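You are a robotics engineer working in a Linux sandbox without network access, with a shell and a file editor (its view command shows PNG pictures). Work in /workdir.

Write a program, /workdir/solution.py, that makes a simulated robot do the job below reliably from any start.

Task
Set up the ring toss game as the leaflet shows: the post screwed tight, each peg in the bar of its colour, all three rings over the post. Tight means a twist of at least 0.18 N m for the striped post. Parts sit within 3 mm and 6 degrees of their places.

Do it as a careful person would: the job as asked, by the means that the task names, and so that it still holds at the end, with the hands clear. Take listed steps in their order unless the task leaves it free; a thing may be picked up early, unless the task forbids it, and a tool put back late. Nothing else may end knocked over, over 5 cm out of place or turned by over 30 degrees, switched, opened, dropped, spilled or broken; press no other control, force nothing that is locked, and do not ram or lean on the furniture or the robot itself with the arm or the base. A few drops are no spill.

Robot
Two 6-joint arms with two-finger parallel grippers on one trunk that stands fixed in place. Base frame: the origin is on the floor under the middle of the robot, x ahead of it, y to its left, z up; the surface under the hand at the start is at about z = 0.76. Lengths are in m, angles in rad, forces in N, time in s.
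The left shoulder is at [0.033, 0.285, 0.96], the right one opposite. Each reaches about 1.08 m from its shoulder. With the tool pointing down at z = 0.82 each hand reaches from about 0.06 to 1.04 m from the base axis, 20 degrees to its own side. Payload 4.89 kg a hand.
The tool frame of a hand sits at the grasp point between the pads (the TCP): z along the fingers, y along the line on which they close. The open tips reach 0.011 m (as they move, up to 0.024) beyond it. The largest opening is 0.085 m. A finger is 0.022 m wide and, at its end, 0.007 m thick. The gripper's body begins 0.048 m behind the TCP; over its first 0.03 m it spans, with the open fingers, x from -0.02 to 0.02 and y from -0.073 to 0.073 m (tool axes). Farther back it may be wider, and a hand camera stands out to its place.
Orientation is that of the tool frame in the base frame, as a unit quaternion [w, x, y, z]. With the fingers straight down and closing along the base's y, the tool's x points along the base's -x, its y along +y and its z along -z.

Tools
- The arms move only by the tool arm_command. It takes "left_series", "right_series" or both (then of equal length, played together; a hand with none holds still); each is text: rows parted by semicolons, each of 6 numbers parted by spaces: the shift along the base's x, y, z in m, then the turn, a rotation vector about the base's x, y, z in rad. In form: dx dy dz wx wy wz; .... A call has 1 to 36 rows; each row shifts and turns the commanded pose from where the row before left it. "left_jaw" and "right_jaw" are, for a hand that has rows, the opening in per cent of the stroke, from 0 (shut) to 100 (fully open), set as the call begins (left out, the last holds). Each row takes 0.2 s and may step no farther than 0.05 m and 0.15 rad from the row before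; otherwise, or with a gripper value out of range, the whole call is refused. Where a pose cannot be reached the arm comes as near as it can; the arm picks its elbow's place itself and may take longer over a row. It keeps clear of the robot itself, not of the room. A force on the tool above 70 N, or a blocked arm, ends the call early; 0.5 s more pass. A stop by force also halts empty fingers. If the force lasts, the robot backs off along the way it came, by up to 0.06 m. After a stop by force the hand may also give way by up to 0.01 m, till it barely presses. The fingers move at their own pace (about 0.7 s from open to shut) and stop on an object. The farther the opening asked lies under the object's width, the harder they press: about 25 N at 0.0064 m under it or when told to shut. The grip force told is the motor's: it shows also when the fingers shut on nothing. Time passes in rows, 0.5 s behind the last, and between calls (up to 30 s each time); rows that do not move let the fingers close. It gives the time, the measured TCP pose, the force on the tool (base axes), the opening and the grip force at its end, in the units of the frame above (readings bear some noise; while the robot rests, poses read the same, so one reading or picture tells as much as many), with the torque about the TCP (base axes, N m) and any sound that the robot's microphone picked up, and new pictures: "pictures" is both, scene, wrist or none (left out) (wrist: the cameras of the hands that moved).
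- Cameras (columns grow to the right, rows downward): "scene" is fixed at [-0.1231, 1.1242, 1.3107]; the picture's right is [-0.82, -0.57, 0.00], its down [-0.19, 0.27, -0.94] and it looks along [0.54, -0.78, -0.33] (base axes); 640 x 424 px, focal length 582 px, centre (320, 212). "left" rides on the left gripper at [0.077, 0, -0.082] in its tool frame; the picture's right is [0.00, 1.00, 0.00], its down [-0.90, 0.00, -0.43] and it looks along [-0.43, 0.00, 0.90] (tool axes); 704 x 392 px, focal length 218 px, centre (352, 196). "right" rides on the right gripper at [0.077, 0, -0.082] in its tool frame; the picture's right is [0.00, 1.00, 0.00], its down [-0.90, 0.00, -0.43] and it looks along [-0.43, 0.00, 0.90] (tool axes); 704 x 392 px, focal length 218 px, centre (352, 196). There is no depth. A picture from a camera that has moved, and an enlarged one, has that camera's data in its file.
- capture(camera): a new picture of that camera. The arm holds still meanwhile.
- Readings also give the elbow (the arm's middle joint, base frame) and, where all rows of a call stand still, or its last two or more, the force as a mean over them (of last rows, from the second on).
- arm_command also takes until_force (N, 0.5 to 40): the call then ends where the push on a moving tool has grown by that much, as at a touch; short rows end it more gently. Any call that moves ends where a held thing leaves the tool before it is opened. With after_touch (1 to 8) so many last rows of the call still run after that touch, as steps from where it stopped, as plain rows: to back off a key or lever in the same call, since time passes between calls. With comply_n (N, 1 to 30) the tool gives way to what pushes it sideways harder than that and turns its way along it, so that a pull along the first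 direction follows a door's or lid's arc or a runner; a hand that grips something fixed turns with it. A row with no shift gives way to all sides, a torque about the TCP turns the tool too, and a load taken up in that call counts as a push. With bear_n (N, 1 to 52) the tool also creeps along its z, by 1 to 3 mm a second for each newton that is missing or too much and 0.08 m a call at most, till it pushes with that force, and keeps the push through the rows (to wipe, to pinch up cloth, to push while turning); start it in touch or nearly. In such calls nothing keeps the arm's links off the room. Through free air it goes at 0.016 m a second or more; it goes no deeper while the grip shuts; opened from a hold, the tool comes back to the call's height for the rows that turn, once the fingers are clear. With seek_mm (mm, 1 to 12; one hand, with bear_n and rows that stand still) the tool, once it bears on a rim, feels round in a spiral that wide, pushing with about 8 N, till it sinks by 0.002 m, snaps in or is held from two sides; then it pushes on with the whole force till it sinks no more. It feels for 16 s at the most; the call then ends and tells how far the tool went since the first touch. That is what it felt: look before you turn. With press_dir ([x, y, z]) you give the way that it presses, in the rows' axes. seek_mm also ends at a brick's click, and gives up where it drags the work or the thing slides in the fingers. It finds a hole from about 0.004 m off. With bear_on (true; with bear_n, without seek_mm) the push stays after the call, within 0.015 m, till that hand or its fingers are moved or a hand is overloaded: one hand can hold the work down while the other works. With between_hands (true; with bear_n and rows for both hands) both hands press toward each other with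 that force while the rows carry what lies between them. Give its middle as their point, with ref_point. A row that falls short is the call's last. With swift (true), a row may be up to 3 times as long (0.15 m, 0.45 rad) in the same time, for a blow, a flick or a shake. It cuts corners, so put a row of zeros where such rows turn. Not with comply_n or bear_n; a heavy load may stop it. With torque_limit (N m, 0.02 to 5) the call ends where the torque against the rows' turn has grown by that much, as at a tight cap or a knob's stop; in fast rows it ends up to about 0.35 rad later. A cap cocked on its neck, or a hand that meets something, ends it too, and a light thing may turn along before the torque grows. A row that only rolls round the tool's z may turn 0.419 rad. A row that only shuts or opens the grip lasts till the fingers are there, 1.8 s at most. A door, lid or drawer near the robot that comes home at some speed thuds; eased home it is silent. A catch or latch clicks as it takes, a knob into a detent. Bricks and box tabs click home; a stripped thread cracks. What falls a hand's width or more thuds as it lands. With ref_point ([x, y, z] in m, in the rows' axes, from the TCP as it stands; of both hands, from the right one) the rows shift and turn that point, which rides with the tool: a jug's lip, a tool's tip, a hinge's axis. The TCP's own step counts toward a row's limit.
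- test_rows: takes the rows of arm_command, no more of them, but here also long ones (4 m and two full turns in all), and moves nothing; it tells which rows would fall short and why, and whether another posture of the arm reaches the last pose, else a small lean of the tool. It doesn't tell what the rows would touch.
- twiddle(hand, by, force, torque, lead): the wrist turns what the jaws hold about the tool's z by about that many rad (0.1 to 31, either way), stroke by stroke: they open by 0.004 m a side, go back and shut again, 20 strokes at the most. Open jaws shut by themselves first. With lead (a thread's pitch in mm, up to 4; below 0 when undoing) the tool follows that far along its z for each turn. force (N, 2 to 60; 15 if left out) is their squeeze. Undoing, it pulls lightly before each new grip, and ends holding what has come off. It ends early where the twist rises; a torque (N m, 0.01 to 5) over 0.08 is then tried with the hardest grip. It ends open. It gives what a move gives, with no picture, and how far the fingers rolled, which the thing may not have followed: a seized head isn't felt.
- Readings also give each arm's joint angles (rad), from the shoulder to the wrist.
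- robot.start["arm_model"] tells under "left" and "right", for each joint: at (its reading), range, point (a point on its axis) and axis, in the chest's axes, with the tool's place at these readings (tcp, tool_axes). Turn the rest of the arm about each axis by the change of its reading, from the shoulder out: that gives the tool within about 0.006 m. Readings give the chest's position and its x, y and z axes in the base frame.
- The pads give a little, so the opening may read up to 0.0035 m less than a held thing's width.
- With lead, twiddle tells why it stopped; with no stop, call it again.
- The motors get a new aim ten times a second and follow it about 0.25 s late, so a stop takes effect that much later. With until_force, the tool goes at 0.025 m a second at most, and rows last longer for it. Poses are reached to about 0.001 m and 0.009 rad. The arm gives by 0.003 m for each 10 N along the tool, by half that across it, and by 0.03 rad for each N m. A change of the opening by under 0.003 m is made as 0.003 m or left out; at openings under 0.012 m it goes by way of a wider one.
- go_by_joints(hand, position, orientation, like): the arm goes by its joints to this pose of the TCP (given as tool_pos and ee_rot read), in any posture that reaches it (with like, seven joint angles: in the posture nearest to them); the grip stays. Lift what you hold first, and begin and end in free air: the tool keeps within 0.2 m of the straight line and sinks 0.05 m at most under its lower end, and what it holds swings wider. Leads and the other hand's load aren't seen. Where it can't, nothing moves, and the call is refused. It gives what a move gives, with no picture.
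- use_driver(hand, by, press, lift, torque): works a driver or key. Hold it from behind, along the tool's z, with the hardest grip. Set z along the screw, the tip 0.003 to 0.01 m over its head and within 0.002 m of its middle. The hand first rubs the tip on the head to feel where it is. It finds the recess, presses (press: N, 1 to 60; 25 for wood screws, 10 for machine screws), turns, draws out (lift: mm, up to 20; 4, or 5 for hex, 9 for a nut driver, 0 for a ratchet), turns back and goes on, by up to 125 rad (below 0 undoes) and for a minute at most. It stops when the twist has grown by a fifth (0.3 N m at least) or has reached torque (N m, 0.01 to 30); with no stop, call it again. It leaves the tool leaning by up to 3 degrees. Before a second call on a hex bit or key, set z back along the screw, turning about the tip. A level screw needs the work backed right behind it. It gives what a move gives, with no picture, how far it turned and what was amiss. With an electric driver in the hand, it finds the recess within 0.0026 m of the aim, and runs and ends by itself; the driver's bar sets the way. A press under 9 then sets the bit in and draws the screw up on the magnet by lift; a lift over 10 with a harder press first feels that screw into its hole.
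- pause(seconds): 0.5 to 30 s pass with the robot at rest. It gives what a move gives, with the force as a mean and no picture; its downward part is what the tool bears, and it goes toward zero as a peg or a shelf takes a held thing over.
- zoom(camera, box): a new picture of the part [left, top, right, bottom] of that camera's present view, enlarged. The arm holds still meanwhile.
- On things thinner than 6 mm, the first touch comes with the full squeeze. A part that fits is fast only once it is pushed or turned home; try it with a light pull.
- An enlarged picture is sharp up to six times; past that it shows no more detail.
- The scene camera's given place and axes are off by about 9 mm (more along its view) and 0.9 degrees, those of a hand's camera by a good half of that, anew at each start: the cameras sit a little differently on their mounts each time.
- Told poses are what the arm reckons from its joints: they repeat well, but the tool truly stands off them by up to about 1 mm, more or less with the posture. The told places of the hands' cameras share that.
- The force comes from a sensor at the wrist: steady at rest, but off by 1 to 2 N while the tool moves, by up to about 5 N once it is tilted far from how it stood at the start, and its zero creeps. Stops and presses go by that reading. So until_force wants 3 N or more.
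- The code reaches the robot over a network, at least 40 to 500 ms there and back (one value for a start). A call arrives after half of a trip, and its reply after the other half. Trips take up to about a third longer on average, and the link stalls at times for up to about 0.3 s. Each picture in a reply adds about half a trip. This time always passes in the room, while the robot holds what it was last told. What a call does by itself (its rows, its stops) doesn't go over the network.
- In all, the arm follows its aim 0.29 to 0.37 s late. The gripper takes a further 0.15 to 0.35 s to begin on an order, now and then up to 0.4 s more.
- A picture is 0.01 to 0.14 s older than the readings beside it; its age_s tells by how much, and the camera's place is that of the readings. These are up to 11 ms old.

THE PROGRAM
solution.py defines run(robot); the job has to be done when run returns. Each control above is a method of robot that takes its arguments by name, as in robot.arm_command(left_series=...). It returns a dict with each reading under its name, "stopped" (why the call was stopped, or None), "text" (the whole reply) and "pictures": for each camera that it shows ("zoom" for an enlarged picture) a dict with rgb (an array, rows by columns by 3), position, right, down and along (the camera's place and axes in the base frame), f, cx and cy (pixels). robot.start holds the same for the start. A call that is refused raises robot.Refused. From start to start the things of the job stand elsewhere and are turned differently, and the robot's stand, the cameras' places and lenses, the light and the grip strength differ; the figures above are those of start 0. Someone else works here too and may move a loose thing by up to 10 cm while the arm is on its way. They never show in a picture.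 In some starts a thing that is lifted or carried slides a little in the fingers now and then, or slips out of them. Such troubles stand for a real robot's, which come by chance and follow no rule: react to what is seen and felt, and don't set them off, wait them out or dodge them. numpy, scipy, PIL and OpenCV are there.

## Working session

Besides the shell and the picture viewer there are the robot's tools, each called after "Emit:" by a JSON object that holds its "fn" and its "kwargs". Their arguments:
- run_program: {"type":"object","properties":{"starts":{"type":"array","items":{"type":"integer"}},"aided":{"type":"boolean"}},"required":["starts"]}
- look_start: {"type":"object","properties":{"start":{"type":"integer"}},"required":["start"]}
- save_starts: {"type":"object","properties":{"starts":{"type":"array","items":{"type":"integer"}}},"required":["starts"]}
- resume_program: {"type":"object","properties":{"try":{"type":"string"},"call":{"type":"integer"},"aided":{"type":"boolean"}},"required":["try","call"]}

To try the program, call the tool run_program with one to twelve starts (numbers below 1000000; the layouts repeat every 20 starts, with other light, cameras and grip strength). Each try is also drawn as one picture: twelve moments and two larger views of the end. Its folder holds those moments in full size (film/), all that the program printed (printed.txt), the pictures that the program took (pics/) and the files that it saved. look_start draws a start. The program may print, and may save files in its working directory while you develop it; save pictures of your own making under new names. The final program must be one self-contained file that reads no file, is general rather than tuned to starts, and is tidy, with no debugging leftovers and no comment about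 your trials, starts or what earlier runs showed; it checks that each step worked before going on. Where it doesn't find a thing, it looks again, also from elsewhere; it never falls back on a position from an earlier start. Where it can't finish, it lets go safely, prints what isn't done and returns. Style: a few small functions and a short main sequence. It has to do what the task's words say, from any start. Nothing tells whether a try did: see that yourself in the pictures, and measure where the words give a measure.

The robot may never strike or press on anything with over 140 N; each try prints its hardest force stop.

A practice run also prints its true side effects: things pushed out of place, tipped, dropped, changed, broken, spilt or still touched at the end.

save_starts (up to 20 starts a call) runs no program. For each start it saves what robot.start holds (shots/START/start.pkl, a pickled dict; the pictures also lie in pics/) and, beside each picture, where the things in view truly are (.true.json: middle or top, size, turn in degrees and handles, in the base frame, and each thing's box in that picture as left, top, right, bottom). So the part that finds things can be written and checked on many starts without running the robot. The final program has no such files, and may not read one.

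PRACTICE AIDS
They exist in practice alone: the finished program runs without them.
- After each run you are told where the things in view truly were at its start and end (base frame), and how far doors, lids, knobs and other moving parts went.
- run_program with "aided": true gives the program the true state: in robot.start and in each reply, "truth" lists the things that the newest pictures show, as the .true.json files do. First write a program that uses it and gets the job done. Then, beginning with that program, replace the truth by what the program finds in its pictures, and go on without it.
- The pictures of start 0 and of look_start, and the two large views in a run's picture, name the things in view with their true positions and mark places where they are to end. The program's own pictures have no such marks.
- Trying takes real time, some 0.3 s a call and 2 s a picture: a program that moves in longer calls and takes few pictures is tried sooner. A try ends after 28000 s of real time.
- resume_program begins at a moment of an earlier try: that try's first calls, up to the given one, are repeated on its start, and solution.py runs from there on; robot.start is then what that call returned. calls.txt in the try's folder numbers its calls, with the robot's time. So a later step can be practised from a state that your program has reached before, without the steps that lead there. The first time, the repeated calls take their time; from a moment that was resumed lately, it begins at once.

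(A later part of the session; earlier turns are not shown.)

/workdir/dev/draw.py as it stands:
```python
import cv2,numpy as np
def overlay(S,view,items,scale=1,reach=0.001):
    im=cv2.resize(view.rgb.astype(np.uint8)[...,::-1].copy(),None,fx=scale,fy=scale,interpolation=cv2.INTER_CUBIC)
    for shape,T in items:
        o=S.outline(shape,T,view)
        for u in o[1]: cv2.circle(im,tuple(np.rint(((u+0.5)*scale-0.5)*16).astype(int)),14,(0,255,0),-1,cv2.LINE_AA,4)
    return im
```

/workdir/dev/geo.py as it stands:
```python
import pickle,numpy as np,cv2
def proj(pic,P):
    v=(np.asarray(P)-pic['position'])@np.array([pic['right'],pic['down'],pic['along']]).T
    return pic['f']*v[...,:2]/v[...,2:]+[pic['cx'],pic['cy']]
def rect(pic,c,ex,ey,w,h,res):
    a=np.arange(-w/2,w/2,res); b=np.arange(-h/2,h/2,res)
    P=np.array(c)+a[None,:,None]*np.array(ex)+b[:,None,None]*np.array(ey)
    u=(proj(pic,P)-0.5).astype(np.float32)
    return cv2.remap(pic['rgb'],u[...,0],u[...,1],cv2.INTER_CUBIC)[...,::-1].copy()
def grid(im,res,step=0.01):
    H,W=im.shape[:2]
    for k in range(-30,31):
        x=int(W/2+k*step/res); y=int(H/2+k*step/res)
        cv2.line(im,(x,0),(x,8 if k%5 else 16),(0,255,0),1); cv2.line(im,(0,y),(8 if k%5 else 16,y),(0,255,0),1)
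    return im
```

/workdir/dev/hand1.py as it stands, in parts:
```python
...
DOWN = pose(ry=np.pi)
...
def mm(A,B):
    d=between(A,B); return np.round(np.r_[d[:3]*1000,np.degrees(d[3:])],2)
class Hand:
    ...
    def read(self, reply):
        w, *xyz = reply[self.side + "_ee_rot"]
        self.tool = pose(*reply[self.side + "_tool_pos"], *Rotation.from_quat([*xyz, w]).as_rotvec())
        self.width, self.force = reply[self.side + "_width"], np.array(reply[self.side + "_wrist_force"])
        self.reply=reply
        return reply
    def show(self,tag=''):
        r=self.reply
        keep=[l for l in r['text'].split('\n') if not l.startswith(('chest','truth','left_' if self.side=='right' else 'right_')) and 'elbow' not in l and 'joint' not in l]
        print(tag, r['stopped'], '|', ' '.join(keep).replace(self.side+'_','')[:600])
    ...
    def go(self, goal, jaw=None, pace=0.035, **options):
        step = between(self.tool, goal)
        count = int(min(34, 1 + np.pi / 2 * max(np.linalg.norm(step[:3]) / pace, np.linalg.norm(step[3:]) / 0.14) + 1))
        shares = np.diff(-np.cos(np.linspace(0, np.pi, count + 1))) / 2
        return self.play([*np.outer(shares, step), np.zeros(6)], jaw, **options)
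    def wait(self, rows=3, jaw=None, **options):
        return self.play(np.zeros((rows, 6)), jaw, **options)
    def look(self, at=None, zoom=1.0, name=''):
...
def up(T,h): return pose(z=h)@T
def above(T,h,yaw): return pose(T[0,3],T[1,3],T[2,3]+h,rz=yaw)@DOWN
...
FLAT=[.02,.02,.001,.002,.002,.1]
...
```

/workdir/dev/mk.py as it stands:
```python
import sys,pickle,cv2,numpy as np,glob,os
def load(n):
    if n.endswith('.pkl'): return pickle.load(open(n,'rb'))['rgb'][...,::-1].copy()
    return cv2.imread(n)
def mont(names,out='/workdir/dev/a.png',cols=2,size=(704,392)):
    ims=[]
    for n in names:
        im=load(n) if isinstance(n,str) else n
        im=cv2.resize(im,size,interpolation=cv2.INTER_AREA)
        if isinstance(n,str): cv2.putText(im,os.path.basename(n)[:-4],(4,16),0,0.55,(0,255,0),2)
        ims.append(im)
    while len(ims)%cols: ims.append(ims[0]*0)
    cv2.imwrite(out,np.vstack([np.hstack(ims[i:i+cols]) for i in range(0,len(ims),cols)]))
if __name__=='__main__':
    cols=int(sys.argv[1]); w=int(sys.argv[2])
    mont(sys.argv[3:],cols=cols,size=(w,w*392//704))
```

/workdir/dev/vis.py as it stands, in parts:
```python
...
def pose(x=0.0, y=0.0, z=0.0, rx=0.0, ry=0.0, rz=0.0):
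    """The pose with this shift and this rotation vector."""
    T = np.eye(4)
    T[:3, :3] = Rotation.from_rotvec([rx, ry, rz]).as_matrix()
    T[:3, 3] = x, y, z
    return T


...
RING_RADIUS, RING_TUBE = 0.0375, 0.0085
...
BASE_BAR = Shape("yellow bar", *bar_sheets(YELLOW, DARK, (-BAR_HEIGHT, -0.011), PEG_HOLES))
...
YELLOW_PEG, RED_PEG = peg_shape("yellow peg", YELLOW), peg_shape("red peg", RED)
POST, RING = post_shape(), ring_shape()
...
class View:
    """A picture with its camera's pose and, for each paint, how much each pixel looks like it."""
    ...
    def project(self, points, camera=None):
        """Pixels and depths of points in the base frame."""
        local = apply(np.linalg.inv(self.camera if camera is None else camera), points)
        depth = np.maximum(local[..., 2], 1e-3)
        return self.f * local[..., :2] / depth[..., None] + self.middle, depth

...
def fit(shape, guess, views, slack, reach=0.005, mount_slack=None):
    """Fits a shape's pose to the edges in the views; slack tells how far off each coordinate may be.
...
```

View /workdir/dev/a.png

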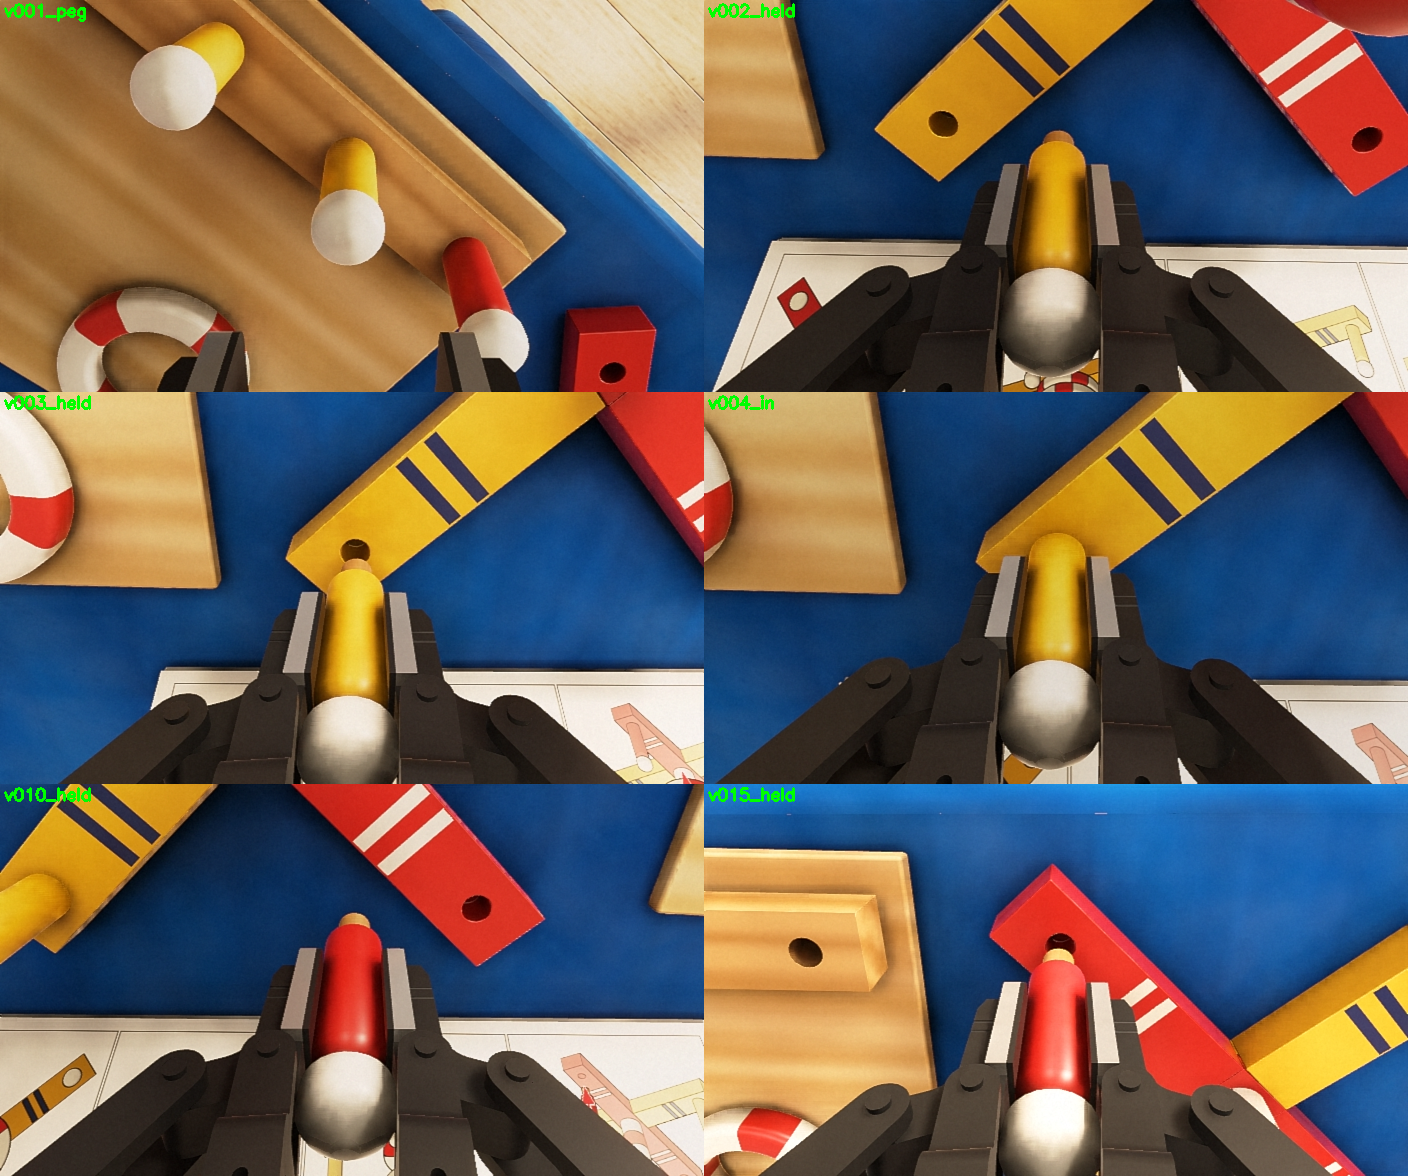

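```bash
cd /workdir; cat dev/vis.py dev/hand1.py > solution.py; cat >> solution.py <<'E'
def run(robot):
    L=Hand(robot,'left')
    sc=robot.start['pictures']['scene']; sv=View(sc,np.eye(4))
    p=np.array([0.5,0.12,0.98]); d=p-sc['position']; a=np.arctan2(d[1],d[0])
    for k,(yaw,jaw) in enumerate(((a,0.02),(a+np.pi/2,0.02),(a,0.06))):
        L.go(pose(*p,rz=yaw)@DOWN,jaw=jaw); L.wait(4)
        u,_=sv.project(p+[0,0,0.07])
        pic=robot.zoom(camera='scene',box=[int(u[0]-160),int(max(u[1]-106,0)),int(u[0]+160),int(max(u[1]-106,0)+212)])['pictures']['zoom']
        pickle.dump(dict(pic,tool=L.tool,a=a),open(f'g{k}.pkl','wb'))
E
```

```text
(no output)
```

Emit:
{"fn": "run_program", "kwargs": {"starts": [2]}}

```text
start 2: the program ran to its end; ended at 19 s after 9 calls; force stops 0; side effects: none; picture: runs/008_start2/film.png
truly, at the start (base frame, m): yellow base bar middle [0.71, -0.083, 0.777], turned -91.0 degrees; red cross bar middle [0.695, 0.231, 0.78], turned -51.0 degrees; red peg middle [0.614, -0.273, 0.818], turned -91.0 degrees; yellow peg middle [0.612, -0.339, 0.818], turned -91.0 degrees; yellow peg middle [0.611, -0.405, 0.818], turned -91.0 degrees; red peg middle [0.609, -0.471, 0.818], turned -91.0 degrees; lifebuoy ring middle [0.763, 0.302, 0.777], turned -93.0 degrees; lifebuoy ring middle [0.763, -0.339, 0.777], turned 69.0 degrees; lifebuoy ring middle [0.763, -0.485, 0.777], turned -179.0 degrees; striped post middle [0.625, 0.165, 0.828], turned -93.0 degrees; peg board middle [0.697, -0.374, 0.774], turned -91.0 degrees; striped menu card middle [0.927, -0.504, 0.799], turned -121.0 degrees; bar board middle [0.695, 0.231, 0.771], turned -93.0 degrees; wrapped lifebuoy biscuit middle [0.944, -0.637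, 0.831], turned -119.0 degrees; wrapped whale biscuit middle [1.004, -0.535, 0.831], turned -119.0 degrees; wrapped lifebuoy biscuit middle [0.945, -0.636, 0.813], turned -122.0 degrees
truly, at the end (base frame, m): yellow base bar middle [0.71, -0.083, 0.777], turned -91.0 degrees; red cross bar middle [0.695, 0.231, 0.78], turned -51.0 degrees; red peg middle [0.614, -0.273, 0.818], turned -91.0 degrees; yellow peg middle [0.612, -0.339, 0.818], turned -91.0 degrees; yellow peg middle [0.611, -0.405, 0.818], turned -91.0 degrees; red peg middle [0.609, -0.471, 0.818], turned -91.0 degrees; lifebuoy ring middle [0.763, 0.302, 0.777], turned -93.0 degrees; lifebuoy ring middle [0.763, -0.339, 0.777], turned 69.0 degrees; lifebuoy ring middle [0.763, -0.485, 0.777], turned -179.0 degrees; striped post middle [0.625, 0.165, 0.828], turned -93.0 degrees; peg board middle [0.697, -0.374, 0.774], turned -91.0 degrees; bar board middle [0.695, 0.231, 0.771], turned -93.0 degrees; striped menu card middle [0.927, -0.504, 0.799], turned -121.0 degrees; wrapped lifebuoy biscuit middle [0.944, -0.637, 0.831], turned -119.0 degrees; wrapped whale biscuit middle [1.004, -0.535, 0.831], turned -119.0 degrees; wrapped lifebuoy biscuit middle [0.945, -0.636, 0.813], turned -122.0 degrees
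```

```bash
cd /workdir/runs/008_start2; python3 - <<'E'
import sys; sys.path.insert(0,'/workdir/dev')
from geo import *
ims=[]
for k in range(3):
    p=pickle.load(open(f'g{k}.pkl','rb')); a=p['a']
    ims.append(grid(rect(p,p['tool'][:3,3]+[0,0,0.07],[np.sin(a),-np.cos(a),0],[0,0,-1],0.24,0.26,0.0005),0.0005))
cv2.imwrite('/workdir/dev/a.png',(255*(np.hstack(ims)/255)**0.6).astype(np.uint8))
E
```

```text
(no output)
```

View /workdir/dev/a.png

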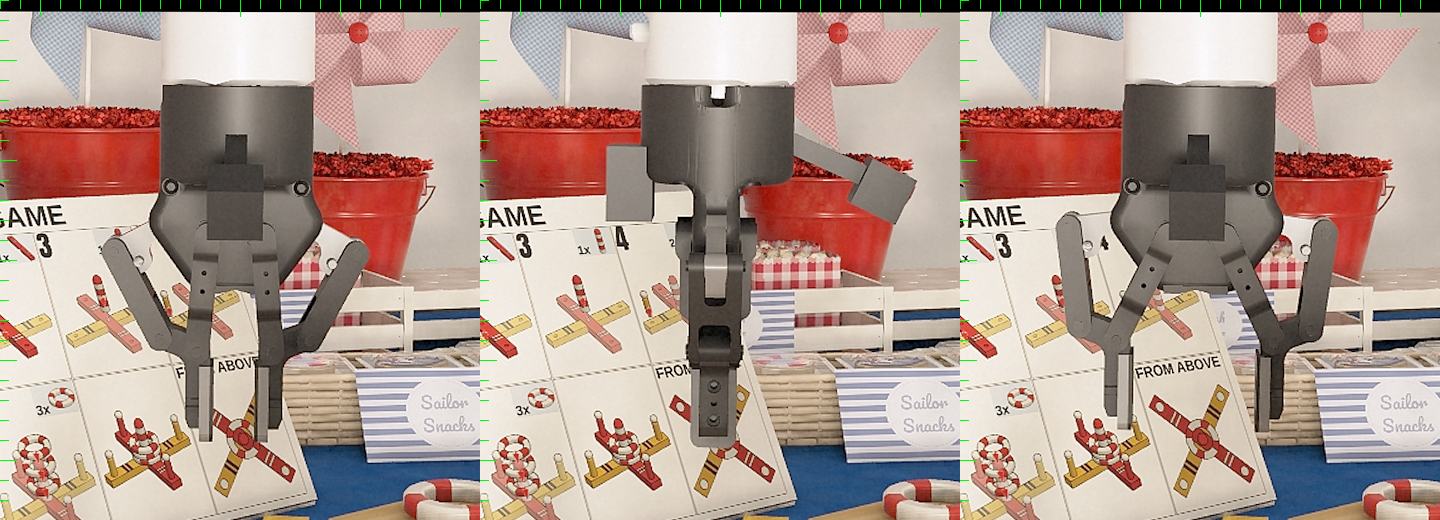

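```bash
cd /workdir; tail -1 runs/007_start2/calls.txt; cat dev/vis.py dev/hand1.py > solution.py; cat >> solution.py <<'E'
def leaning(l): return pose(ry=-l)@pose(rz=np.pi)@DOWN
def run(robot):
    L,R=Hand(robot,'left'),Hand(robot,'right')
    L.mount=pose(-0.0002,0.0044,0.0026,-0.0065,0.0029,0.0014); R.mount=pose(0.0035,-0.0028,-0.0122,0.0014,-0.0036,-0.003)
    base=pose(0.707,-0.0846,0.7815,rz=-0.8)
    R.go(above(base,0.22,0)); v=R.look(base[:3,3],1.4,'cross'); T,s,_=fit(BASE_BAR,base,[v],FLAT,0.004); print('base',mm(base,T),s); base=T
    for k,(ring,head) in enumerate(((pose(0.763,-0.339,0.7775,rz=np.radians(69-15)),90),(pose(0.763,-0.485,0.7775,rz=np.radians(-179-15)),90))):
        R.go(above(ring,0.2,0)); v=R.look(ring[:3,3],3,'ring'); T,s,_=fit(RING,ring,[v],[.01,.01,.002,.02,.02,.3],0.004); print('ring',mm(ring,T),s); ring=T
        G=pose(-0.0088,-RING_RADIUS,0.0175)@leaning(np.pi/4)
        grip=pose(*ring[:3,3],rz=np.radians(head))@G
        R.go(up(grip,0.16),jaw=0.034); R.show('hover'); R.go(up(grip,0.02)); R.go(grip,until_force=6); R.show('down'); R.wait(4,jaw=0); R.show('grip')
        held=np.linalg.inv(R.tool)@ring
        R.go(up(R.tool,0.15)); R.show('lift')
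        Gs=R.tool@held; v=R.look(None,1,'ringheld'); T,s,_=fit(RING,Gs,[v],[.005]*3+[.1]*3,0.005); print('held',mm(Gs,T),s)
        place=pose(*base[:3,3],rz=np.radians(66))@pose(z=0.0085+0.017*k)
        R.go(place@pose(0,-0.008,0.135-0.017*k)@G); R.show('over'); R.look(None,1,'over')
        R.go(place@pose(0,-0.008,0.004)@G,pace=0.02,until_force=5); R.show('lowered'); print(mm(place@G,R.tool))
        R.look(None,1,'low')
        R.go(place@pose(0,0.002,0.004)@G,pace=0.002,until_force=3); print('side',mm(place@G,R.tool)); R.show()
        d=np.linalg.inv(place)@R.tool@np.linalg.inv(G); print(d[:3,3])
        R.go(place@pose(0,d[1,3]-0.003,-0.002)@G,pace=0.002,until_force=3); R.show('set'); print(mm(place@G,R.tool))
        R.wait(4,jaw=0.025); R.show('open')
        R.go(R.tool@pose(z=-0.03)); R.show('back'); v=R.look(None,1,'rel')
        R.go(up(R.tool,0.15))
E
```

```text
131 483.7 s arm_command
```

Emit:
{"fn": "resume_program", "kwargs": {"try": "007_start2", "call": 131}}

```text
start 2: the program ran to its end; ended at 571 s after 38 calls; force stops 0; side effects: none; picture: runs/009_start2/film.png
truly, at the start (base frame, m): yellow base bar middle [0.71, -0.083, 0.777], turned -91.0 degrees; red cross bar middle [0.695, 0.231, 0.78], turned -51.0 degrees; red peg middle [0.614, -0.273, 0.818], turned -91.0 degrees; yellow peg middle [0.612, -0.339, 0.818], turned -91.0 degrees; yellow peg middle [0.611, -0.405, 0.818], turned -91.0 degrees; red peg middle [0.609, -0.471, 0.818], turned -91.0 degrees; lifebuoy ring middle [0.763, 0.302, 0.777], turned -93.0 degrees; lifebuoy ring middle [0.763, -0.339, 0.777], turned 69.0 degrees; lifebuoy ring middle [0.763, -0.485, 0.777], turned -179.0 degrees; striped post middle [0.625, 0.165, 0.828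], turned -93.0 degrees; peg board middle [0.697, -0.374, 0.774], turned -91.0 degrees; striped menu card middle [0.927, -0.504, 0.799], turned -121.0 degrees; bar board middle [0.695, 0.231, 0.771], turned -93.0 degrees; wrapped lifebuoy biscuit middle [0.944, -0.637, 0.831], turned -119.0 degrees; wrapped whale biscuit middle [1.004, -0.535, 0.831], turned -119.0 degrees; wrapped lifebuoy biscuit middle [0.945, -0.636, 0.813], turned -122.0 degrees
truly, at the end (base frame, m): yellow base bar middle [0.7, -0.081, 0.778], turned -91.0 degrees; red cross bar middle [0.7, -0.081, 0.771], turned 45.0 degrees; red peg middle [0.79, 0.008, 0.811], turned -130.0 degrees; yellow peg middle [0.787, -0.171, 0.812], turned -130.0 degrees; yellow peg middle [0.613, 0.01, 0.812], turned -130.0 degrees; red peg middle [0.61, -0.169, 0.811], turned -132.0 degrees; lifebuoy ring middle [0.763, 0.302, 0.777], turned -93.0 degrees; lifebuoy ring middle [0.702, -0.084, 0.791], turned 45.0 degrees; lifebuoy ring middle [0.703, -0.084, 0.808], turned 157.0 degrees; striped post middle [0.7, -0.081, 0.841], turned -144.0 degrees; ring toss leaflet middle [0.97, -0.07, 0.893], turned -90.0 degrees; peg board middle [0.697, -0.374, 0.774], turned -91.0 degrees; bar board middle [0.695, 0.231, 0.771], turned -93.0 degrees
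.654, 0.651, 0.274] wrist_force: [3.0, -3.1, 2.1] mean force: [3.05, -2.86, 1.94] torque: [0.13, 0.25, 0.29] width: 0.02 gripper_force: 39.1
lift None | time: 547.9 tool_pos: [0.7983, -0.4951, 0.9489] ee_rot: [-0.272, 0.654, 0.65, 0.273] wrist_force: [3.2, -3.2, 0.5] torque: [0.23, 0.3, 0.32] width: 0.02 gripper_force: 38.2
held [-0.51 -1.44  0.11 -0.62 -0.74 -0.13] 0.4506172839506173
over None | time: 553.1 tool_pos: [0.7457, -0.1108, 0.9429] ee_rot: [-0.209, 0.774, 0.504, 0.32] wrist_force: [2.7, -3.0, 1.2] torque: [0.13, 0.3, 0.37] width: 0.02 gripper_force: 39.0
lowered None | time: 559.3 tool_pos: [0.744, -0.1105, 0.8288] ee_rot: [-0.21, 0.774, 0.504, 0.321] wrist_force: [3.0, -2.1, 4.9] torque: [0.12, 0.36, 0.36] width: 0.02 gripper_force: 39.0
[ 6.81 -2.87  4.26  0.13  0.04  0.18]
side [-1.69  0.33  4.46  0.05 -0.29 -0.51]
 None | time: 562.5 tool_pos: [0.7355, -0.1073, 0.829] ee_rot: [-0.206, 0.776, 0.5, 0.324] wrist_force: [4.3, -3.3, 3.9] torque: [0.19, 0.28, 0.38] width: 0.02 gripper_force: 39.0
[-0.      0.0015  0.0043]
STOP stopped in row 4 (right hand): the force on the tool changed by as much as was asked; the commanded pose now lies on the row's line, as far along as the tool got | time: 564.0 tool_pos: [0.7354, -0.1074, 0.829] ee_rot: [-0.207, 0.775, 0.502, 0.325] wrist_force: [3.5, -2.8, 2.0] torque: [0.23, 0.34, 0.4] width: 0.02 gripper_force: 39.3 stopped in row 4 (right hand): the force on the tool changed by as much as was asked; the commanded pose now lies on the row's line, as far along as the tool got
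set stopped in row 4 (right hand): the force on the tool changed by as much as was asked; the commanded pose now lies on the row's line, as far along as the tool got | time: 564.0 tool_pos: [0.7354, -0.1074, 0.829] ee_rot: [-0.207, 0.775, 0.502, 0.325] wrist_force: [3.5, -2.8, 2.0] torque: [0.23, 0.34, 0.4] width: 0.02 gripper_force: 39.3 stopped in row 4 (right hand): the force on the tool changed by as much as was asked; the commanded pose now lies on the row's line, as far along as the tool got
[-1.79  0.23  4.46  0.15 -0.41 -0.26]
open None | time: 565.9 tool_pos: [0.7345, -0.1066, 0.8284] ee_rot: [-0.206, 0.776, 0.502, 0.321] wrist_force: [2.9, -2.6, 2.0] mean force: [3.14, -2.75, 1.96] torque: [0.08, 0.37, 0.37] width: 0.0247 gripper_force: 0.1
back None | time: 567.5 tool_pos: [0.726, -0.1265, 0.8492] ee_rot: [-0.206, 0.776, 0.502, 0.321] wrist_force: [3.1, -2.1, 1.2] torque: [0.12, 0.37, 0.37] width: 0.0247 gripper_force: 0.0
```

```bash
cd /workdir/runs/009_start2; sed -e 's/stopped in row [0-9]* (right hand)://; s/the commanded pose[^|]*got//; s/ee_rot: [^]]*\]//; s/torque: [^]]*\]//' printed.txt | grep -v STOP | cut -c1-200 | head -20 ; python3 ../../dev/mk.py 2 704 v003* v004* v005* v006* v011* film/09*
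```

```text
base [-0.49  0.26  0.04  0.    0.   -0.05] 0.5608108108108109
ring [-1.69 -1.6   2.3   0.04 -0.52  0.14] 0.6687116564417178
hover None | time: 495.8 tool_pos: [0.7989, -0.3493, 0.9571]  wrist_force: [3.1, -3.2, 1.5]  width: 0.0343 gripper_force: 0.0
down None | time: 500.3 tool_pos: [0.7993, -0.3491, 0.7974]  wrist_force: [3.1, -3.2, 1.7]  width: 0.0343 gripper_force: 0.0
grip None | time: 502.5 tool_pos: [0.7993, -0.3491, 0.7976]  wrist_force: [2.9, -3.1, 2.5] mean force: [2.97, -3.0, 2.25]  width: 0.0195 gripper_force: 39.0
lift None | time: 505.2 tool_pos: [0.7994, -0.3494, 0.9471]  wrist_force: [2.8, -3.3, 0.5]  width: 0.0195 gripper_force: 37.7
held [ 0.73 -0.4  -0.21 -0.47  0.25  1.07] 0.3950617283950617
over None | time: 509.0 tool_pos: [0.7445, -0.1107, 0.9431]  wrist_force: [3.0, -3.0, 1.2]  width: 0.0192 gripper_force: 38.7
lowered None | time: 515.9 tool_pos: [0.7447, -0.1105, 0.8111]  wrist_force: [2.7, -2.9, 1.3]  width: 0.0192 gripper_force: 38.2
[ 7.51 -2.87  3.56  0.12  0.18 -0.39]
side [-0.29  0.13  4.96 -0.11 -0.25  0.13]
  the force on the tool changed by as much as was asked;  | time: 518.9 tool_pos: [0.7369, -0.1075, 0.8125]  wrist_force: [3.7, -3.2, 1.2]  width: 0.0192 gripper_force: 38.9 stopped in row 10 (right h
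[-0.0001  0.0003  0.0048]
set  the force on the tool changed by as much as was asked;  | time: 520.6 tool_pos: [0.7375, -0.108, 0.8115]  wrist_force: [2.9, -2.3, 2.4]  width: 0.0192 gripper_force: 39.0 stopped in row 5 (right 
[ 0.31 -0.37  3.96  0.01 -0.17  0.08]
open None | time: 522.4 tool_pos: [0.7374, -0.1079, 0.8116]  wrist_force: [2.3, -2.4, 1.4] mean force: [2.67, -2.5, 1.49]  width: 0.0252 gripper_force: 0.1
back None | time: 524.1 tool_pos: [0.7286, -0.1274, 0.8323]  wrist_force: [2.9, -2.7, 1.3]  width: 0.0252 gripper_force: 0.1
ring [-1.7  -1.41  3.56  0.19 -0.64 -0.18] 0.6975308641975309
hover None | time: 538.7 tool_pos: [0.7989, -0.4957, 0.9586]  wrist_force: [2.9, -2.9, 1.5]  width: 0.0341 gripper_force: 0.1
down None | time: 543.2 tool_pos: [0.7985, -0.4953, 0.7987]  wrist_force: [3.1, -3.0, 1.6]  width: 0.0341 gripper_force: 0.0
```

View /workdir/dev/a.png

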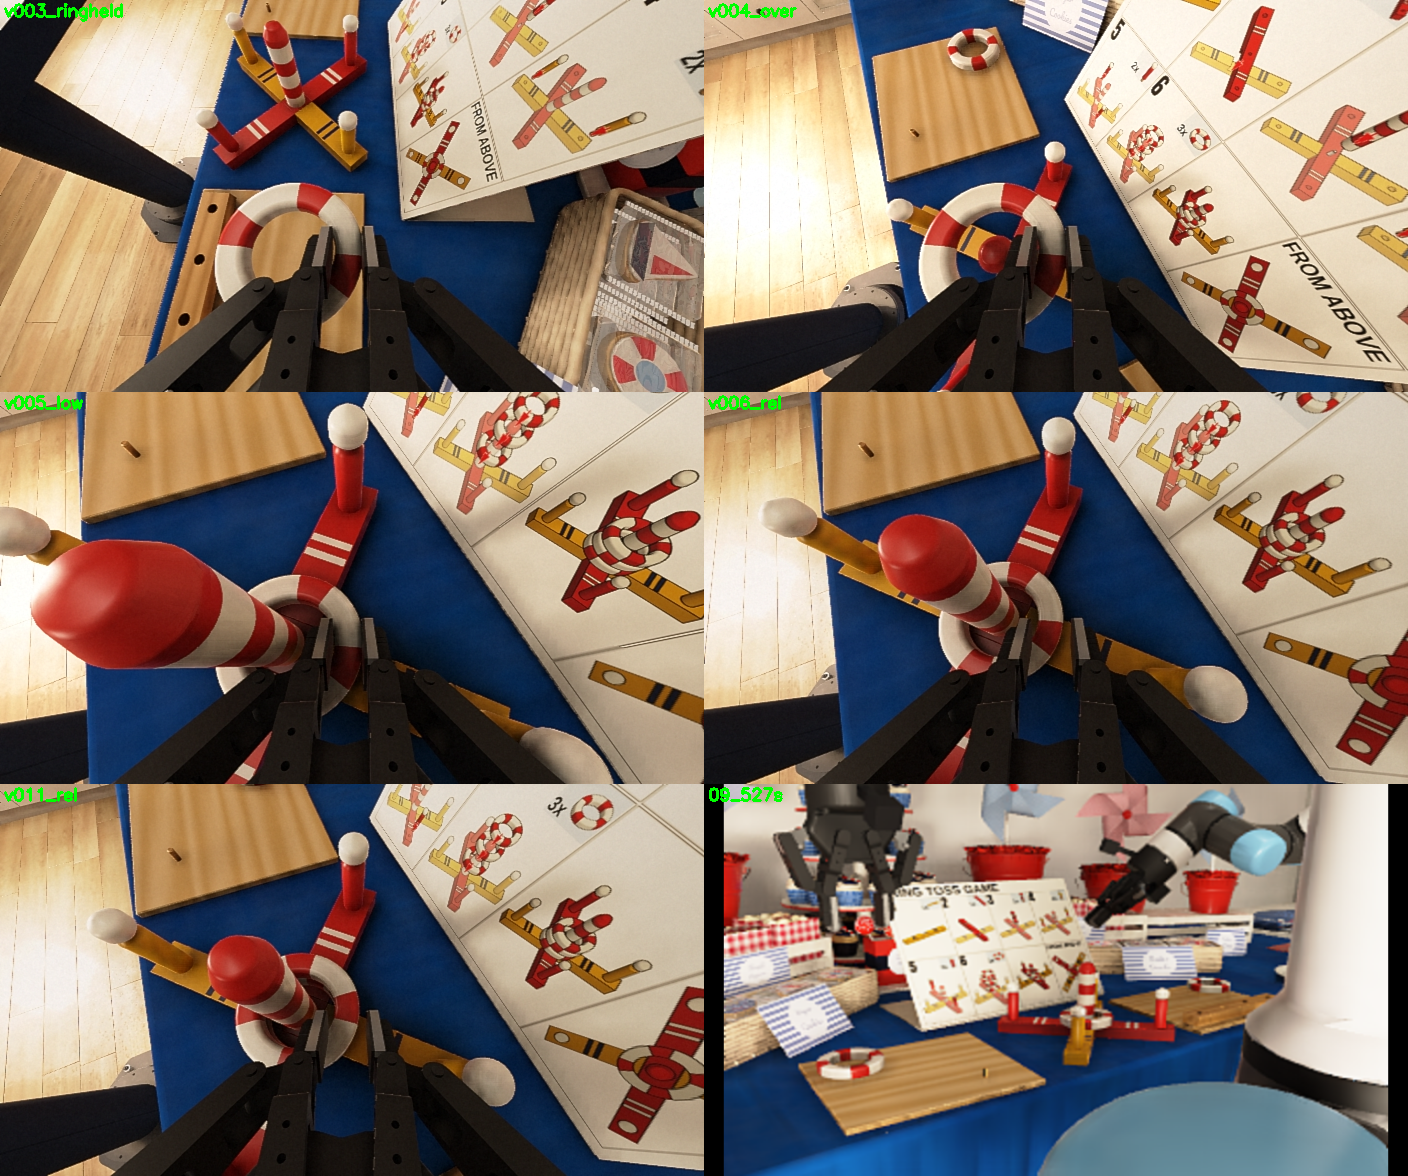

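```bash
cd /workdir; cat > dev/t3.py <<'E'
import sys,pickle,glob; sys.path.insert(0,'/workdir/dev')
import vis as S, numpy as np, cv2
from vis import *
from draw import *; from mk import mont
from geo import rect,grid
exec(open('/workdir/dev/hand1.py').read())
def V(r,n):
    p=pickle.load(open(glob.glob('/workdir/runs/%03d_*/v%03d*'%(r,n))[0],'rb')); v=View(p,p['mount'])
    q=dict(p,right=v.camera[:3,0],down=v.camera[:3,1],along=v.camera[:3,2],position=v.camera[:3,3]); return v,q
v,q=V(9,2)
a=grid(rect(q,[0.7625,-0.3400,0.7775],[0,1,0],[1,0,0],0.11,0.11,0.0002),0.0002)
for r in (0.026,0.046): cv2.circle(a,(275,275),int(r/0.0002),(0,255,0),1)
ims=[a]
for r,n,sh,z in ((7,10,RED_PEG,0.0405),(7,2,YELLOW_PEG,0.041),(4,12,POST,0.0895)):
    v,q=V(r,n); G=q['tool']@pose(z=z)@DOWN
    T,s,_=fit(sh,G,[v],[.001,.001,.0003,.003,.003,.003],0.003); print(mm(G,T),s)
    im=overlay(S,v,[(sh,T)],2.0); u=int(v.project(T[:3,3])[0][0]*2); im=im[:,u-150:u+150]
    ims.append(im)
ims[0]=cv2.resize(a,(784,784))
cv2.imwrite('/workdir/dev/a.png',np.hstack(ims))
E
python3 dev/t3.py
```

```text
[-0.18 -0.76 -0.02 -0.04 -0.01 -0.  ] 0.5876288659793815
[ 0.2  -0.95 -0.01 -0.   -0.01 -0.  ] 0.6494845360824743
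[ 0.31 -0.11  0.14 -0.12  0.06  0.  ] 0.6467065868263473
```

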